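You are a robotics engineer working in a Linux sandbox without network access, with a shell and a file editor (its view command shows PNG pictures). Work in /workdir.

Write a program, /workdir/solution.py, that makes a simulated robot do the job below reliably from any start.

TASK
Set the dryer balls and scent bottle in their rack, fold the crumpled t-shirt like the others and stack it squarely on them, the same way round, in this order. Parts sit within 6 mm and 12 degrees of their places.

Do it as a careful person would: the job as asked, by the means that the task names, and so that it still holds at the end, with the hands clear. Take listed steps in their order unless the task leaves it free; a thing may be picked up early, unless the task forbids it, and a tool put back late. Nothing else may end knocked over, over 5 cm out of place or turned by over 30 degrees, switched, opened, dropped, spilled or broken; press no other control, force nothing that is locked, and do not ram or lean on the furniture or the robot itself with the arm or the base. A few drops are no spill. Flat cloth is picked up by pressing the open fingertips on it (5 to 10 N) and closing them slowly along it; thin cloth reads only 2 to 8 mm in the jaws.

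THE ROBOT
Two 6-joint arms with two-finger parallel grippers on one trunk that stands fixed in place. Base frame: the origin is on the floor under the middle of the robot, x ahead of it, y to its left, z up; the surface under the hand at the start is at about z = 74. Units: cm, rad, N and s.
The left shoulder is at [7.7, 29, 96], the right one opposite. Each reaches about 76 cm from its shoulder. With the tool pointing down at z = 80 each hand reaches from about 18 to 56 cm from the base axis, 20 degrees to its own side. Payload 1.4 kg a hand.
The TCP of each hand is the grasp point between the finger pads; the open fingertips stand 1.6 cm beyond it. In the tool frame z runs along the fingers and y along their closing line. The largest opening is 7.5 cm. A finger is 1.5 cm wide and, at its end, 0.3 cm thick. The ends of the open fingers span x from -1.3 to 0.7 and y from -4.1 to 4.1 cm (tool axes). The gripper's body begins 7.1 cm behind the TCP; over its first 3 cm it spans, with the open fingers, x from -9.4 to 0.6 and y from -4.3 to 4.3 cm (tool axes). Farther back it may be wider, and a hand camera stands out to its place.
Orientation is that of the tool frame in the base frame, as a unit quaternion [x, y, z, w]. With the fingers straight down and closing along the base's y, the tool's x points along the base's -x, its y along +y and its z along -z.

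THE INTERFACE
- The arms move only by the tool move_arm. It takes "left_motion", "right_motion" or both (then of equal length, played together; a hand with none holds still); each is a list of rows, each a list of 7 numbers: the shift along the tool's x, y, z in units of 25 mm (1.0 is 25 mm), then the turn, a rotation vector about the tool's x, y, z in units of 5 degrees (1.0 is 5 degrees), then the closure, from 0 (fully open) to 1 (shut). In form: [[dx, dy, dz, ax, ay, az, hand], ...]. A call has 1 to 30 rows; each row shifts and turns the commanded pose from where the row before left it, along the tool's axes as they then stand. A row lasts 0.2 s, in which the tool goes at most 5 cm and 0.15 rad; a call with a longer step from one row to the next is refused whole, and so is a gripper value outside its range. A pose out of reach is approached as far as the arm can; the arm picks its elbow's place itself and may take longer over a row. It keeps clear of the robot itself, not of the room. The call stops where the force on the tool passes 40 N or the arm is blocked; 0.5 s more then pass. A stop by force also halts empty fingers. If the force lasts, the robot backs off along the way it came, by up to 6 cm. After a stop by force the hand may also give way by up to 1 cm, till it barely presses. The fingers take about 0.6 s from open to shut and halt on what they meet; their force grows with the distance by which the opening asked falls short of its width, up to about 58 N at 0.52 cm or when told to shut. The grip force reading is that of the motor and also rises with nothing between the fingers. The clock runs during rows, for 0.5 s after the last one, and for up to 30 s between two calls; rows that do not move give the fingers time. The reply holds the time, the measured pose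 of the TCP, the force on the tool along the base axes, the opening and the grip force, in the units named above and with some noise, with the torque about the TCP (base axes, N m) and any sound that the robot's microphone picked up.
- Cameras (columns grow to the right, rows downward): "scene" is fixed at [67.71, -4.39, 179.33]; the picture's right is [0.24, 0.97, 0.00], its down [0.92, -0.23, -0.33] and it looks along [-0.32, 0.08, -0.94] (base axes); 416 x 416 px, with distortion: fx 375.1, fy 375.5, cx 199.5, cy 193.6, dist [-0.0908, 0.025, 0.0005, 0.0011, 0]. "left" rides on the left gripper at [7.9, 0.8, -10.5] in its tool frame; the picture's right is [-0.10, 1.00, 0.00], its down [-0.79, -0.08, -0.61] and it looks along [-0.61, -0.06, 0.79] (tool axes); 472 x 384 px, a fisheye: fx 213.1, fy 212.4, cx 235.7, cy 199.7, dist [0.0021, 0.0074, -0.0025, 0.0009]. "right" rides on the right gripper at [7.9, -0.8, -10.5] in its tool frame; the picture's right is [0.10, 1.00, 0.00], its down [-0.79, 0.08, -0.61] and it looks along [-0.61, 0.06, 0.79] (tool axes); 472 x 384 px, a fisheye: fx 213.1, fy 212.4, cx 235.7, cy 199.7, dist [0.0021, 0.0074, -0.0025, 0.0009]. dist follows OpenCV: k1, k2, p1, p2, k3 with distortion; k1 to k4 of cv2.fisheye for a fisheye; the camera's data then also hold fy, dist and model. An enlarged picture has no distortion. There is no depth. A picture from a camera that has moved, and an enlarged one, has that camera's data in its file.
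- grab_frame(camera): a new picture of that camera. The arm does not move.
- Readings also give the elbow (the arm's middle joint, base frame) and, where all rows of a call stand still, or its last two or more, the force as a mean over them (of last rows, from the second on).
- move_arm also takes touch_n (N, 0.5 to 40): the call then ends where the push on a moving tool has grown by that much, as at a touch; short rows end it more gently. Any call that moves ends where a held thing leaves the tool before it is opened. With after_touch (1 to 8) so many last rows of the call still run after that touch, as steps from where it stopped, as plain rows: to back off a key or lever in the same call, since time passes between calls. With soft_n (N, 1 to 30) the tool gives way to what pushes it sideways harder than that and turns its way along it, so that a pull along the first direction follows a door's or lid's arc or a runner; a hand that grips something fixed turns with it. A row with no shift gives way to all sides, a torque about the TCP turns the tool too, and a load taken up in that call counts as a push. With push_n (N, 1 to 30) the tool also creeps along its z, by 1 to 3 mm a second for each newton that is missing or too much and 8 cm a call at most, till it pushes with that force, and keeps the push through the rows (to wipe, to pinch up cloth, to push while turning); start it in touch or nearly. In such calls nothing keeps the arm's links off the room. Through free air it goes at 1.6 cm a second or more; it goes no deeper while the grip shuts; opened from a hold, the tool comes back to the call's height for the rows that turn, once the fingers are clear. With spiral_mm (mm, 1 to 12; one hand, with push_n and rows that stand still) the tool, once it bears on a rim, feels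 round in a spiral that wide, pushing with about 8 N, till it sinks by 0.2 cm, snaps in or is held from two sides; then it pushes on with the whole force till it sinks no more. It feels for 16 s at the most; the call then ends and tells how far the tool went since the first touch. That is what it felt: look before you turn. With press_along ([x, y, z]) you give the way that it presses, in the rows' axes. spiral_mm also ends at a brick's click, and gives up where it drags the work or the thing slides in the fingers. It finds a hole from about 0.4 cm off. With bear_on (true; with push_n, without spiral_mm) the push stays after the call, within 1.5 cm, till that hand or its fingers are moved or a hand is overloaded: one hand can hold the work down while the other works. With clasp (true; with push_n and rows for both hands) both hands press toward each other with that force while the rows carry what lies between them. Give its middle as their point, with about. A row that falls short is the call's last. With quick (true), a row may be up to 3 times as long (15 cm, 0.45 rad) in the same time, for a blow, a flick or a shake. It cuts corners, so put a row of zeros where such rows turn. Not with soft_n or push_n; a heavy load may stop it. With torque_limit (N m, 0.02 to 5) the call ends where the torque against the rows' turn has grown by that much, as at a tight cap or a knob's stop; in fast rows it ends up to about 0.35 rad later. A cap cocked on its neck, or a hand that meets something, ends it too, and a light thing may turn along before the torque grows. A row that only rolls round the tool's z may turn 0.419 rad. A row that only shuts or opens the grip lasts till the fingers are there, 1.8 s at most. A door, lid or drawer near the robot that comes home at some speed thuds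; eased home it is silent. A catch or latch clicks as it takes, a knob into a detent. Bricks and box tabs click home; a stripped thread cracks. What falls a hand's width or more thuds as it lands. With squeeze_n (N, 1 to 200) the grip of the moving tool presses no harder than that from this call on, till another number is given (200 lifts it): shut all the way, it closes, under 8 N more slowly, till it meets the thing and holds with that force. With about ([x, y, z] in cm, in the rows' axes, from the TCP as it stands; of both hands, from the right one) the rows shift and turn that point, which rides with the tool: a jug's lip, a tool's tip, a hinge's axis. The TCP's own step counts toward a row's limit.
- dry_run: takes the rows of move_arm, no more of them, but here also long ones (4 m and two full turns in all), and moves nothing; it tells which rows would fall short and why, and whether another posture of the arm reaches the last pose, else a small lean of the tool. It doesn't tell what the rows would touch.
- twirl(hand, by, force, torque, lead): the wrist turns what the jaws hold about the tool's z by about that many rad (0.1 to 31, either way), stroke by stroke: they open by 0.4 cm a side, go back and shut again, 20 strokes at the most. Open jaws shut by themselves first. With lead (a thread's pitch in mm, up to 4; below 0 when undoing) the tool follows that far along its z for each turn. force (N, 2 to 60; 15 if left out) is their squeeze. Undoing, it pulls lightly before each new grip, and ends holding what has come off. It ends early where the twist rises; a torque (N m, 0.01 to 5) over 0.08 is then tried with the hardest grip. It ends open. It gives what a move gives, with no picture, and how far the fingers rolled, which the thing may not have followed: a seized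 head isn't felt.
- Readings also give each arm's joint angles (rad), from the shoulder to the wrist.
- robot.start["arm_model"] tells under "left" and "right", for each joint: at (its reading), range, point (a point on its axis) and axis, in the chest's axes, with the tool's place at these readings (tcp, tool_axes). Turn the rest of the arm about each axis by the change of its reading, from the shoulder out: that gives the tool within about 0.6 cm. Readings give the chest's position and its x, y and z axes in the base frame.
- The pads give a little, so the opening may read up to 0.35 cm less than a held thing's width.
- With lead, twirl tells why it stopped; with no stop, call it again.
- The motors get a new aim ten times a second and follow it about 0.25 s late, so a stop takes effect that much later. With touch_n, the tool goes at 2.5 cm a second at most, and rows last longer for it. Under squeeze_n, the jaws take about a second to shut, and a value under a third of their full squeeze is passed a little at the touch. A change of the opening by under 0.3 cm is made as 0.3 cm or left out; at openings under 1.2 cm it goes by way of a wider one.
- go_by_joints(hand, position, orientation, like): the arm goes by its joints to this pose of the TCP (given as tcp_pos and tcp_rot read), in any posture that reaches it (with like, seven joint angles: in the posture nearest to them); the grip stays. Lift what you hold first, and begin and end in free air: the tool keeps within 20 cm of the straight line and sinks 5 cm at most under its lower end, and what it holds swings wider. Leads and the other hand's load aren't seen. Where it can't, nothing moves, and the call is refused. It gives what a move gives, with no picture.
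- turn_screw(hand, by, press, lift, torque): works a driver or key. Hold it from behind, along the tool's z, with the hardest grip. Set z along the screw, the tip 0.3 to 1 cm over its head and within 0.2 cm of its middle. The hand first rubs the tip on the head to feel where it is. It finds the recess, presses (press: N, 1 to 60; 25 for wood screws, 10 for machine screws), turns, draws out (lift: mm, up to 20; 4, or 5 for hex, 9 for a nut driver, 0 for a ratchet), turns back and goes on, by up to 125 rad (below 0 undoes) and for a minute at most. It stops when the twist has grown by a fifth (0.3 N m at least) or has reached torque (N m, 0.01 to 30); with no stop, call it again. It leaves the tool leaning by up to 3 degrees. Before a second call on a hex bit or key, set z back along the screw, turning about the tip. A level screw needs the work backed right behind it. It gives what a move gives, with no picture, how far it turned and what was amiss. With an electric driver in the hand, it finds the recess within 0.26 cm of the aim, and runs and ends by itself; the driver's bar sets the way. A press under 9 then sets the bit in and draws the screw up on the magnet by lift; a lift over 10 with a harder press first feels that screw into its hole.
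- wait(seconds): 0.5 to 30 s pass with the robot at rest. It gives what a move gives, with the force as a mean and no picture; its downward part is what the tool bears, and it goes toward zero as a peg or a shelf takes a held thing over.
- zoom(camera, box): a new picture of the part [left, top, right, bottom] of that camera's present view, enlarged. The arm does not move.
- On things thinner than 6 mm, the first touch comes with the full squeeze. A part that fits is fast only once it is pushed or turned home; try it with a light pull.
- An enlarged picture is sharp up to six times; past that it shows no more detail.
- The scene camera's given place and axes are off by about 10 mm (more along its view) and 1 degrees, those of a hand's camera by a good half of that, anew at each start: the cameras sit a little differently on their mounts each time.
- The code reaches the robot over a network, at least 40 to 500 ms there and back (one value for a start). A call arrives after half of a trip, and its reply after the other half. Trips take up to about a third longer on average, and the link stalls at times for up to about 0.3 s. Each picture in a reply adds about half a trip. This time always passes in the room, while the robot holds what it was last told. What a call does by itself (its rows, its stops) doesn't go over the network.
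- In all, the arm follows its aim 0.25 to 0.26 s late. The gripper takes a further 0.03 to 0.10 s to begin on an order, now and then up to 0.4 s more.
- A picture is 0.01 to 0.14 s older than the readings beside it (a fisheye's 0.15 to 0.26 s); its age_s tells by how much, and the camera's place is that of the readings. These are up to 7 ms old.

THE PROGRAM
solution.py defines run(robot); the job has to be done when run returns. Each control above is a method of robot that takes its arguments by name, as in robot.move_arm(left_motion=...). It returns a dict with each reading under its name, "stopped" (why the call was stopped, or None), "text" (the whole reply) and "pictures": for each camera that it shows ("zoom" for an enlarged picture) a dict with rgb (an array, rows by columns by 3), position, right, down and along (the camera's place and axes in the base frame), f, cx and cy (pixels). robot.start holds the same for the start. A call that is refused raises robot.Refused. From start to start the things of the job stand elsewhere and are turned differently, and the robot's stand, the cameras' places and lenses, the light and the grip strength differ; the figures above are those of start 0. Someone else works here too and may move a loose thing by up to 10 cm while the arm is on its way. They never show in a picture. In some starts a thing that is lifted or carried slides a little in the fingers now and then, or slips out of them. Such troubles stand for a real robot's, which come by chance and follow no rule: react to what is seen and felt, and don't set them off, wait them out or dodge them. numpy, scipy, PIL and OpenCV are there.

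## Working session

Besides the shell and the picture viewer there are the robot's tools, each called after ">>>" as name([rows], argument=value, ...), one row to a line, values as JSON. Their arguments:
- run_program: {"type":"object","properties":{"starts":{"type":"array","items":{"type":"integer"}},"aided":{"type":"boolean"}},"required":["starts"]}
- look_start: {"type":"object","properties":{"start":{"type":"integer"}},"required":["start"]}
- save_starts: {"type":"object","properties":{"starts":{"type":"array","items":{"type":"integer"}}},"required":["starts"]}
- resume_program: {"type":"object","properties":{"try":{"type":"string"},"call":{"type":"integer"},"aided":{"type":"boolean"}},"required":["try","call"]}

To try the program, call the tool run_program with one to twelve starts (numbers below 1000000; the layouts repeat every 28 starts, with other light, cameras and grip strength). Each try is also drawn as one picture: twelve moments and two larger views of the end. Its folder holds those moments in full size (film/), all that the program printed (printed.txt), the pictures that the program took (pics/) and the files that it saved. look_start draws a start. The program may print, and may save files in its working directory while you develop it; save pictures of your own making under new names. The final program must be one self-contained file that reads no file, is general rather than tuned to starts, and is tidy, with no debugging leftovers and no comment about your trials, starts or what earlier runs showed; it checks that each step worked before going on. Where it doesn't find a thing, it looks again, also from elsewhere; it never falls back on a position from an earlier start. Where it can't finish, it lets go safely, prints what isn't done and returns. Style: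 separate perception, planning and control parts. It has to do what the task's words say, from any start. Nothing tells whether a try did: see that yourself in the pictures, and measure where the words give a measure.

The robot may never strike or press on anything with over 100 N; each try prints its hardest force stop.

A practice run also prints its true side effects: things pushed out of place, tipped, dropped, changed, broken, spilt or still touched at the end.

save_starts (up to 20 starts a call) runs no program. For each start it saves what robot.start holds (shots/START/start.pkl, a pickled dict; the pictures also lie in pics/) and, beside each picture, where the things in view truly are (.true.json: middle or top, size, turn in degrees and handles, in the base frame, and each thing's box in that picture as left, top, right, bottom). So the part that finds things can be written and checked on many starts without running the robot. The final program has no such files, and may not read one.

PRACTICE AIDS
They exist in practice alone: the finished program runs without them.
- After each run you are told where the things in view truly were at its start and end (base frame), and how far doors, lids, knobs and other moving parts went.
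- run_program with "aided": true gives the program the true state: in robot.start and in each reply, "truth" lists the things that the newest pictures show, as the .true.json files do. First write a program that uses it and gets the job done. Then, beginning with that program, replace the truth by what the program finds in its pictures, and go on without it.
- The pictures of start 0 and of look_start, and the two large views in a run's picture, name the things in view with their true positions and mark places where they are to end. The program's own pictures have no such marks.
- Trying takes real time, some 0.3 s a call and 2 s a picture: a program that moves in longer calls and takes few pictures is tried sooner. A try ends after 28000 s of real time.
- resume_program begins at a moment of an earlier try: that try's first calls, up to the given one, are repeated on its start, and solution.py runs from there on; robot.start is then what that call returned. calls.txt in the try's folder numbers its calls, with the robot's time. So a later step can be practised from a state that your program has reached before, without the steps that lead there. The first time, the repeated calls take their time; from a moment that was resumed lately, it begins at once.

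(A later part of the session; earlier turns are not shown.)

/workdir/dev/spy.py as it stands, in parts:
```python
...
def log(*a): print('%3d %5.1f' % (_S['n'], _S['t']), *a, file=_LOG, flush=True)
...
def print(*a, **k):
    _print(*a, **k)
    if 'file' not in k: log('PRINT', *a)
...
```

```bash
cd /workdir/dev; cat > t55.py <<'E'
import re,glob,numpy as np
rows=[]
for f in sorted(glob.glob('/workdir/runs/06[01]_start*/log.txt')):
    k=-1
    for l in open(f):
        m=re.search(r'shirt \[(.*?)\] area (\d+) collar \[(.*?)\] (-?\d+) ([\d.]+) body \[(.*?)\] (-?\d+) ([\d.]+) (\w+) TRUE.*neck \[(.*?)\]',l)
        if not m: continue
        k+=1
        A=lambda s:np.array(s.split(),float)
        c,b,n=A(m[3]),A(m[6]),A(m[10])[:2]
        if int(m[2])<800 or m[9]=='True' or float(m[5])<.2: continue
        rows.append((float(m[5]),f.split('/')[3].replace('_start','/'),k,int(m[2]),float(m[8]),np.linalg.norm(c-n),np.linalg.norm(b-n),np.linalg.norm(c-b),(int(m[4])-int(m[7])+180)%360-180,(int(m[7])+180)%360-180))
for r in sorted(rows): print('%.2f %-7s %2d area %4d misfit %.2f | collar err %4.1f body err %4.1f | apart %4.1f turn %4d | head %4d'%r)
E
python t55.py
```

```text
0.21 060/20  15 area 1116 misfit 1.18 | collar err  4.5 body err 35.6 | apart 40.1 turn  167 | head -166
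0.21 060/22  10 area 1206 misfit 1.15 | collar err  4.0 body err  5.4 | apart  2.0 turn  -28 | head -149
0.22 061/13   7 area 1148 misfit 0.86 | collar err 13.5 body err  5.0 | apart 17.4 turn   65 | head   17
0.23 060/18   9 area 1064 misfit 1.45 | collar err  3.1 body err 37.5 | apart 40.6 turn  167 | head  -92
0.24 061/15  19 area 1180 misfit 1.18 | collar err 34.6 body err  7.1 | apart 33.5 turn  -83 | head  -77
0.24 061/27  11 area 1215 misfit 0.89 | collar err 38.8 body err  4.1 | apart 41.9 turn  166 | head  -76
0.25 060/2    7 area 1290 misfit 0.80 | collar err  1.9 body err  1.8 | apart  0.5 turn   -2 | head    5
0.25 060/2    8 area 1295 misfit 0.77 | collar err  2.0 body err  2.0 | apart  0.4 turn   -1 | head    5
0.25 061/15  13 area 1019 misfit 1.79 | collar err  0.9 body err 32.7 | apart 33.3 turn -175 | head    7
0.26 060/2    6 area 1288 misfit 0.83 | collar err  1.9 body err  1.9 | apart  0.8 turn   -1 | head    4
0.26 061/27  13 area 1315 misfit 0.92 | collar err  3.9 body err  3.6 | apart  1.2 turn  -11 | head   99
0.27 061/11   5 area 1278 misfit 0.52 | collar err 15.2 body err  4.2 | apart 17.6 turn   61 | head   10
0.27 061/13   3 area 1325 misfit 0.68 | collar err 44.1 body err  4.2 | apart 43.4 turn  175 | head  -79
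0.28 060/22  12 area 1156 misfit 1.19 | collar err 40.2 body err 37.6 | apart  7.2 turn  -42 | head   81
0.28 060/5    9 area 1265 misfit 0.75 | collar err 28.2 body err  6.0 | apart 28.8 turn   90 | head   95
0.28 060/5   10 area 1265 misfit 0.69 | collar err 28.2 body err  5.4 | apart 29.3 turn   92 | head   93
0.28 061/25   5 area  861 misfit 1.87 | collar err 38.4 body err 38.9 | apart  3.5 turn   -7 | head -178
0.29 060/11   6 area  979 misfit 1.75 | collar err 17.0 body err 16.5 | apart  8.9 turn   -6 | head   90
0.29 060/2    5 area 1278 misfit 0.85 | collar err  1.9 body err  2.3 | apart  1.6 turn   -5 | head    9
0.29 061/11   7 area 1214 misfit 0.62 | collar err  3.5 body err  1.0 | apart  2.4 turn  -12 | head    4
0.29 061/27   5 area 1215 misfit 1.12 | collar err 26.0 body err 14.2 | apart 29.6 turn   92 | head   94
0.30 060/5   11 area 1266 misfit 0.74 | collar err 28.1 body err  6.0 | apart 28.6 turn   90 | head   95
0.30 061/13  19 area 1085 misfit 1.11 | collar err 42.2 body err  2.6 | apart 39.7 turn -179 | head   13
0.30 061/13  25 area 1337 misfit 0.35 | collar err 14.8 body err  3.0 | apart 17.8 turn  -38 | head   12
0.30 061/15   9 area 1172 misfit 0.47 | collar err  7.2 body err  0.8 | apart  7.4 turn  -26 | head   10
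0.30 061/27   7 area  988 misfit 1.61 | collar err  0.9 body err  8.0 | apart  8.8 turn  -23 | head  -87
0.31 061/11  14 area 1388 misfit 0.83 | collar err  0.5 body err  3.0 | apart  2.7 turn   -1 | head    5
0.32 060/13  13 area 1113 misfit 1.56 | collar err 30.0 body err 27.0 | apart 30.0 turn  -89 | head   88
0.32 060/20  16 area 1334 misfit 0.60 | collar err 41.5 body err  2.5 | apart 43.9 turn  175 | head   13
0.32 061/11  13 area  960 misfit 1.98 | collar err 22.2 body err 24.7 | apart  6.3 turn    1 | head    5
0.32 061/13  13 area 1108 misfit 0.90 | collar err  5.9 body err  2.7 | apart  3.2 turn  -16 | head    8
0.32 061/13  15 area 1128 misfit 0.85 | collar err  9.0 body err  1.8 | apart  8.9 turn   35 | head   10
0.32 061/15  17 area 1268 misfit 0.98 | collar err 35.1 body err  2.5 | apart 37.5 turn  102 | head  -69
0.32 061/25   7 area  999 misfit 1.53 | collar err 12.7 body err  1.6 | apart 14.4 turn   41 | head   -1
0.32 061/27  17 area 1213 misfit 1.08 | collar err 42.5 body err  4.7 | apart 43.4 turn  179 | head -149
0.32 061/27  19 area  948 misfit 1.84 | collar err 37.4 body err  9.8 | apart 39.7 turn  151 | head -175
0.33 061/11  19 area 1250 misfit 0.98 | collar err 41.7 body err  4.7 | apart 39.5 turn -179 | head   82
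0.33 061/27  10 area 1195 misfit 1.40 | collar err 26.4 body err 13.2 | apart 39.3 turn  177 | head -175
0.34 060/13   5 area 1063 misfit 1.35 | collar err 32.7 body err  7.8 | apart 34.8 turn   89 | head   10
0.34 060/20   5 area  836 misfit 2.05 | collar err 22.4 body err 20.6 | apart 21.5 turn  -86 | head    4
0.34 061/13  17 area 1104 misfit 0.95 | collar err 20.7 body err  4.1 | apart 22.7 turn   90 | head   10
0.34 061/13  23 area 1242 misfit 0.63 | collar err 38.6 body err  5.2 | apart 35.3 turn   89 | head    2
0.34 061/13  26 area 1238 misfit 0.59 | collar err 40.1 body err  3.2 | apart 40.4 turn  177 | head    8
0.35 060/11   5 area 1078 misfit 1.16 | collar err  8.5 body err  4.3 | apart  4.6 turn  -10 | head    1
0.35 060/13   6 area  981 misfit 1.97 | collar err 22.3 body err 18.1 | apart 27.7 turn   93 | head  -98
0.35 060/13  12 area 1110 misfit 1.78 | collar err 29.9 body err 11.0 | apart 40.5 turn -158 | head    2
0.35 060/18   5 area 1256 misfit 0.46 | collar err 36.8 body err  2.8 | apart 39.6 turn -180 | head    6
0.35 060/2   11 area 1201 misfit 1.48 | collar err 26.7 body err 12.8 | apart 39.1 turn  178 | head    4
0.35 060/20  13 area 1118 misfit 0.88 | collar err 40.7 body err  5.9 | apart 40.9 turn -180 | head    4
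0.35 061/13   2 area  957 misfit 1.68 | collar err 42.0 body err  7.3 | apart 43.3 turn  177 | head  -94
0.35 061/13  11 area 1164 misfit 0.81 | collar err 40.2 body err  4.0 | apart 39.8 turn  179 | head    8
0.35 061/15  11 area 1271 misfit 0.48 | collar err  2.2 body err  1.3 | apart  1.2 turn    4 | head    9
0.36 060/13   7 area 1294 misfit 0.97 | collar err 10.8 body err  3.2 | apart 10.7 turn   -5 | head    4
0.36 061/11   6 area  945 misfit 1.99 | collar err 18.2 body err 18.2 | apart 20.8 turn  -93 | head  103
0.36 061/11  16 area 1278 misfit 0.75 | collar err 34.0 body err  2.5 | apart 32.7 turn  -84 | head    5
0.36 061/27   9 area 1333 misfit 0.50 | collar err 42.6 body err  1.7 | apart 44.1 turn -180 | head  -70
0.37 060/18   7 area 1099 misfit 1.56 | collar err 28.7 body err 23.3 | apart 32.7 turn -101 | head  -86
0.37 061/13   1 area  926 misfit 1.83 | collar err 41.2 body err 41.8 | apart  1.2 turn    0 | head  128
0.37 061/13   5 area  923 misfit 1.92 | collar err 39.6 body err 41.4 | apart  1.9 turn   -1 | head  118
0.37 061/25   9 area  834 misfit 1.95 | collar err 31.3 body err 18.3 | apart 39.1 turn  169 | head -102
0.38 060/13  14 area 1208 misfit 0.85 | collar err 31.4 body err  2.3 | apart 33.7 turn  -87 | head    6
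0.38 060/5    7 area 1187 misfit 0.87 | collar err 33.3 body err  7.3 | apart 40.1 turn  178 | head  100
0.39 060/13   9 area 1244 misfit 0.74 | collar err 29.9 body err  2.4 | apart 32.3 turn  -91 | head    9
0.39 060/22  14 area  943 misfit 1.70 | collar err  8.7 body err  4.5 | apart  9.5 turn   24 | head -132
0.40 061/13  22 area 1178 misfit 0.62 | collar err 40.3 body err  6.2 | apart 40.4 turn  179 | head    2
0.40 061/25  12 area  888 misfit 1.88 | collar err 11.7 body err 17.0 | apart 27.8 turn   90 | head  -95
0.41 061/15   5 area 1043 misfit 1.41 | collar err 34.2 body err  0.6 | apart 34.3 turn   98 | head   20
0.41 061/15   7 area 1092 misfit 0.97 | collar err 33.9 body err  5.5 | apart 32.1 turn   85 | head   11
0.42 060/13   8 area 1052 misfit 1.61 | collar err 11.1 body err 16.4 | apart 24.7 turn  -73 | head  -93
```

```bash
cd /workdir; wc -l src/*.py; cat src/a_head.py
```

```text
   227 src/a_head.py
   467 src/b_see.py
   313 src/b_see_cloth.py
    43 src/c_eyes.py
   251 src/d_plan.py
   321 src/e_plan_cloth.py
   164 src/f_control.py
   576 src/g_job.py
   528 src/h_fold.py
    16 src/z_run.py
  2906 total
"""Rack the dryer balls and the scent bottle, fold the t-shirt and stack it on the pile.

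The file has five parts: geometry, perception, planning, control and the job itself.
Lengths are in cm and angles in degrees, in the robot's base frame, unless a name says otherwise.
"""
import contextlib
import itertools
import math
import re
import time
from collections import namedtuple

import cv2
import numpy as np
from scipy import ndimage
from scipy.optimize import least_squares
from scipy.spatial.transform import Rotation

SIDE = {"left": 1.0, "right": -1.0}
OTHER = {"left": "right", "right": "left"}
TABLE_Z = 74.0
UP = np.array([0.0, 0.0, 1.0])

BALL_RADIUS = 2.6
BALL_Z = TABLE_Z + BALL_RADIUS
SEATED_BALL_Z = TABLE_Z + 3.5
BOTTLE_RADIUS, BOTTLE_HEIGHT = 1.2, 6.4
CAP_RADIUS, CAP_FOOT = 0.9, 4.7

RACK_SIZE = (13.2, 24.4)
RACK_Z = TABLE_Z + 1.8
SEATS = np.array([(u, v) for v in (-8.8, -2.1, 4.6) for u in (-3.4, 3.4)])
SEAT_RADIUS = 2.0
SOCKET = np.array([0.0, 10.2])
SOCKET_RADIUS, SOCKET_DEPTH = 1.35, 1.3

PILE_SIZE = (22.9, 18.9)
PILE_Z = TABLE_Z + 4.2


class Trouble(Exception):
    """A step did not work out."""


class Spoiled(Exception):
    """The shirt does not lie as it should, and has to be spread out anew."""


# ----------------------------------------------------------------------------------------------
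# Geometry
# ----------------------------------------------------------------------------------------------

def unit(angle):
    return np.array([math.cos(math.radians(angle)), math.sin(math.radians(angle))])


def angle_of(vector):
    return math.degrees(math.atan2(vector[1], vector[0]))


def wrap(angle, period=360.0):
    return (angle + period / 2) % period - period / 2


def length(vector):
    return np.linalg.norm(vector, axis=-1)


def first(items):
    return items[0]


def last(items):
    return items[-1]


def at(xy, z):
    """Points of the plane, raised to the height z."""
    xy = np.asarray(xy, float)[..., :2]
    return np.concatenate([xy, np.broadcast_to(z, xy.shape[:-1])[..., None]], axis=-1)


class Frame:
    """A place and a heading on the table."""

    def __init__(self, origin, heading):
        self.origin, self.heading = np.array(origin[:2], float), float(heading)
        self.axes = np.array([unit(heading), unit(heading + 90)])

    def world(self, local):
        return self.origin + np.asarray(local, float) @ self.axes

    def local(self, world):
        return (np.asarray(world, float)[..., :2] - self.origin) @ self.axes.T

    def distance(self, world, size):
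        """Signed distance of points from the rectangle of this size round the origin."""
        beyond = np.abs(self.local(world)) - np.array(size) / 2
        return length(np.maximum(beyond, 0)) + np.minimum(beyond.max(axis=-1), 0)


def turn_about(vector):
    """The rotation matrix of a rotation vector in rad."""
    return cv2.Rodrigues(np.asarray(vector, float))[0]


def attitude(yaw, lean=(0.0, 0.0)):
    """A hand pointing down, closing along yaw + 90, its fingers leaning toward the vector lean."""
    c, s = unit(yaw)
    upright = np.array([[-c, -s, 0.0], [-s, c, 0.0], [0.0, 0.0, -1.0]])
    return turn_about(np.radians([lean[1], -lean[0], 0.0])) @ upright


def yaw_and_lean(rot):
    """The inverse of attitude."""
    fingers = rot[:, 2]
    lean = unit(angle_of(fingers)) * math.degrees(math.acos(min(1.0, max(-1.0, -fingers[2]))))
    upright = turn_about(np.radians([-lean[1], lean[0], 0.0])) @ rot
    return angle_of(-upright[:, 0]), lean


Pose = namedtuple("Pose", "pos rot")

JOINT_LOW = (-2.583, -1.536, 0.5, -1.536, 0.035, -2.059)
JOINT_HIGH = (3.019, 2.059, 3.054, 1.536, 3.107, 2.059)
UPPER_ARM, FOREARM, WRIST_LINK, ELBOW_BEND = 26.4, 25.225, 7.4, 0.2402
WRIST = np.array([-4.4, 0.0, -16.63])
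FINGERTIP, HAND_CAMERA = np.array([-0.3, 0.0, 1.6]), np.array([7.9, 0.0, -10.5])


def arm_base(hand):
    return np.array([6.0, 30.0 * SIDE[hand]])


def bearing(hand, point):
    return angle_of(np.asarray(point)[:2] - arm_base(hand))


def stretch(hand, point):
    """How far a point lies from the arm's upright axis."""
    return length(np.asarray(point)[..., :2] - arm_base(hand))


def joints(hand, pose):
    """The joint angles (rad) that give this pose, or None if it is too far."""
    side = SIDE[hand]
    wx, wy, wz = (pose.pos + pose.rot @ WRIST - (6.0, 30.0 * side, 96.0)).tolist()
    swing = math.atan2(wy, wx)
    c, s = math.cos(swing), math.sin(swing)
    (xx, yx, zx), (xy, yy, zy), (_, _, zz) = pose.rot.tolist()
    pitch = math.atan2(zx * c + zy * s, zz) % (2 * math.pi)
    out = math.hypot(wx, wy) - 2.0 - WRIST_LINK * math.sin(pitch)
    up = wz - WRIST_LINK * math.cos(pitch)
    cosine = (out ** 2 + up ** 2 - UPPER_ARM ** 2 - FOREARM ** 2) / (2 * UPPER_ARM * FOREARM)
    if abs(cosine) >= 1:
        return None
    bend = math.acos(cosine)
    shoulder = math.atan2(out, up) - math.atan2(FOREARM * math.sin(bend), UPPER_ARM + FOREARM * cosine)
    elbow = bend + ELBOW_BEND
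    sway = math.asin(max(-1.0, min(1.0, zy * c - zx * s)))
    roll = math.atan2(xy * c - xx * s, yy * c - yx * s)
    return -side * swing, shoulder, elbow, pitch - shoulder - elbow, math.pi / 2 + side * sway, -side * roll


def body_gap(pose):
    """The free space between a hand and the robot's stand, trunk and shoulders."""
    centres, radii = hand_balls(pose)
    x, y, z = centres.T
    stand = np.maximum(x - 18.3, np.maximum(z - 86.3, np.abs(y) - 44.0)) + STAND_ALLOWANCES
    trunk = np.maximum(x - np.interp(z, (94.0, 99.0), (10.0, 14.5)), np.abs(y) - 20.0)
    shoulder = np.hypot(x - 7.7, np.abs(y) - 30.0) - 6.0 + np.maximum(z - 99.0, 0.0)
    return (np.minimum(np.minimum(stand, trunk), shoulder) - radii).min()


def finger_overlap(pose, opening):
    """How far the fingertips come closer to the robot's stand than it allows; above it, they may."""
    tips = pose.pos + np.array([(x, side * (opening / 2 + 0.4), 1.6) for x in (-1.3, 0.7) for side in (-1, 1)]) @ pose.rot.T
    return (16.9 - tips[:, 0]).max() - max(0.0, tips[:, 2].min() - 87.0) / 2 - max(0.0, abs(pose.pos[1]) - 48.0) / 2


def reachable(hand, pose, margin=0.06):
    """Whether the arm can take this pose, clear of its joints' ends and of the robot's body."""
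    angles = joints(hand, pose)
    if angles is None or not all(lo + margin < q < hi - margin for lo, q, hi in zip(JOINT_LOW, angles, JOINT_HIGH)):
        return False
    return pose.pos[0] > 38.0 or body_gap(pose) > 25.0 * margin


HAND_BALLS = np.array([  # x, y, z in the tool frame and radius of the balls that fill a hand
    (-1.5, 0.0, -3.5, 2.0), (-1.5, -3.0, -8.5, 2.2), (-1.5, 3.0, -8.5, 2.2), (-7.2, -2.2, -8.8, 2.2),
    (-7.2, 2.2, -8.8, 2.2), (-4.4, 0.0, -11.0, 4.6), (-4.4, 0.0, -16.6, 5.0), (8.2, 0.0, -10.8, 2.0),
    (3.5, 0.0, -13.5, 1.2)])
STAND_ALLOWANCES = np.array([1.4, 0.0, 0.0, 0.0, 0.0, 0.0, 0.0, 1.2, 0.0])  # the fingers and the camera may pass closer
HAND_CORNERS = np.array([  # the same for the parts of a hand that stand out most
    (2.2, -3.8, 0.6, 1.4), (2.2, 3.8, 0.6, 1.4), (-7.7, -2.1, -3.8, 0.7), (-7.7, 2.1, -3.8, 0.7), (0.9, -6.4, -6.0, 0.5), (0.9, 6.4, -6.0, 0.5),
    (-8.6, -5.4, -6.5, 1.2), (-8.6, 5.4, -6.5, 1.2), (-4.7, 0.0, -8.0, 2.0), (3.4, 0.0, -12.4, 0.7), (9.7, 0.0, -12.5, 0.5), (7.6, 0.0, -14.0, 0.3)])
ARM_RADII = np.array([3.65, 3.45, 5.0, 5.0, 4.5, 4.5, 4.5, 5.0])


def hand_balls(pose, balls=HAND_BALLS):
    return pose.pos + balls[:, :3] @ pose.rot.T, balls[:, 3]


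def arm_balls(hand, pose, balls=HAND_BALLS):
    """Centres and radii of balls that cover the hand, the wrist and the forearm."""
    centres, radii = hand_balls(pose, balls)
    swing, shoulder, elbow, wrist = (joints(hand, pose) or (-SIDE[hand] * math.radians(bearing(hand, pose.pos)), 1.4, 0.3, 0.0))[:4]
    out, pitch = at(unit(math.degrees(-SIDE[hand] * swing)), 0.0), shoulder + elbow + wrist
    joint = at(arm_base(hand), 96.0) + 2.0 * out + UPPER_ARM * (math.sin(shoulder) * out + math.cos(shoulder) * UP)
    middle, down = pose.pos + pose.rot @ WRIST, math.sin(pitch) * out + math.cos(pitch) * UP
    motor = middle - 6.5 * (math.cos(pitch) * out - math.sin(pitch) * UP)
    forearm = joint + np.outer((0.93, 0.7, 0.47, 0.23, 0.0), middle - WRIST_LINK * down - joint)
    return np.vstack([centres, motor, middle, middle - 6.3 * down, forearm]), np.append(radii, ARM_RADII)


def arm_gap(left, right):
    """The free space between the two arms at these poses."""
    (a, ra), (b, rb) = arm_balls("left", left, HAND_CORNERS), arm_balls("right", right, HAND_CORNERS)
    return (length(a[:, None] - b) - ra[:, None] - rb).min()


def drawn_together(left, right, by):
    """The two poses, each moved by so much along the line between the arms' nearest parts."""
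    (a, ra), (b, rb) = arm_balls("left", left, HAND_CORNERS), arm_balls("right", right, HAND_CORNERS)
    i, j = np.unravel_index((length(a[:, None] - b) - ra[:, None] - rb).argmin(), (len(a), len(b)))
    way = by * (b[j] - a[i]) / length(b[j] - a[i])
    return Pose(left.pos + way, left.rot), Pose(right.pos - way, right.rot)
```

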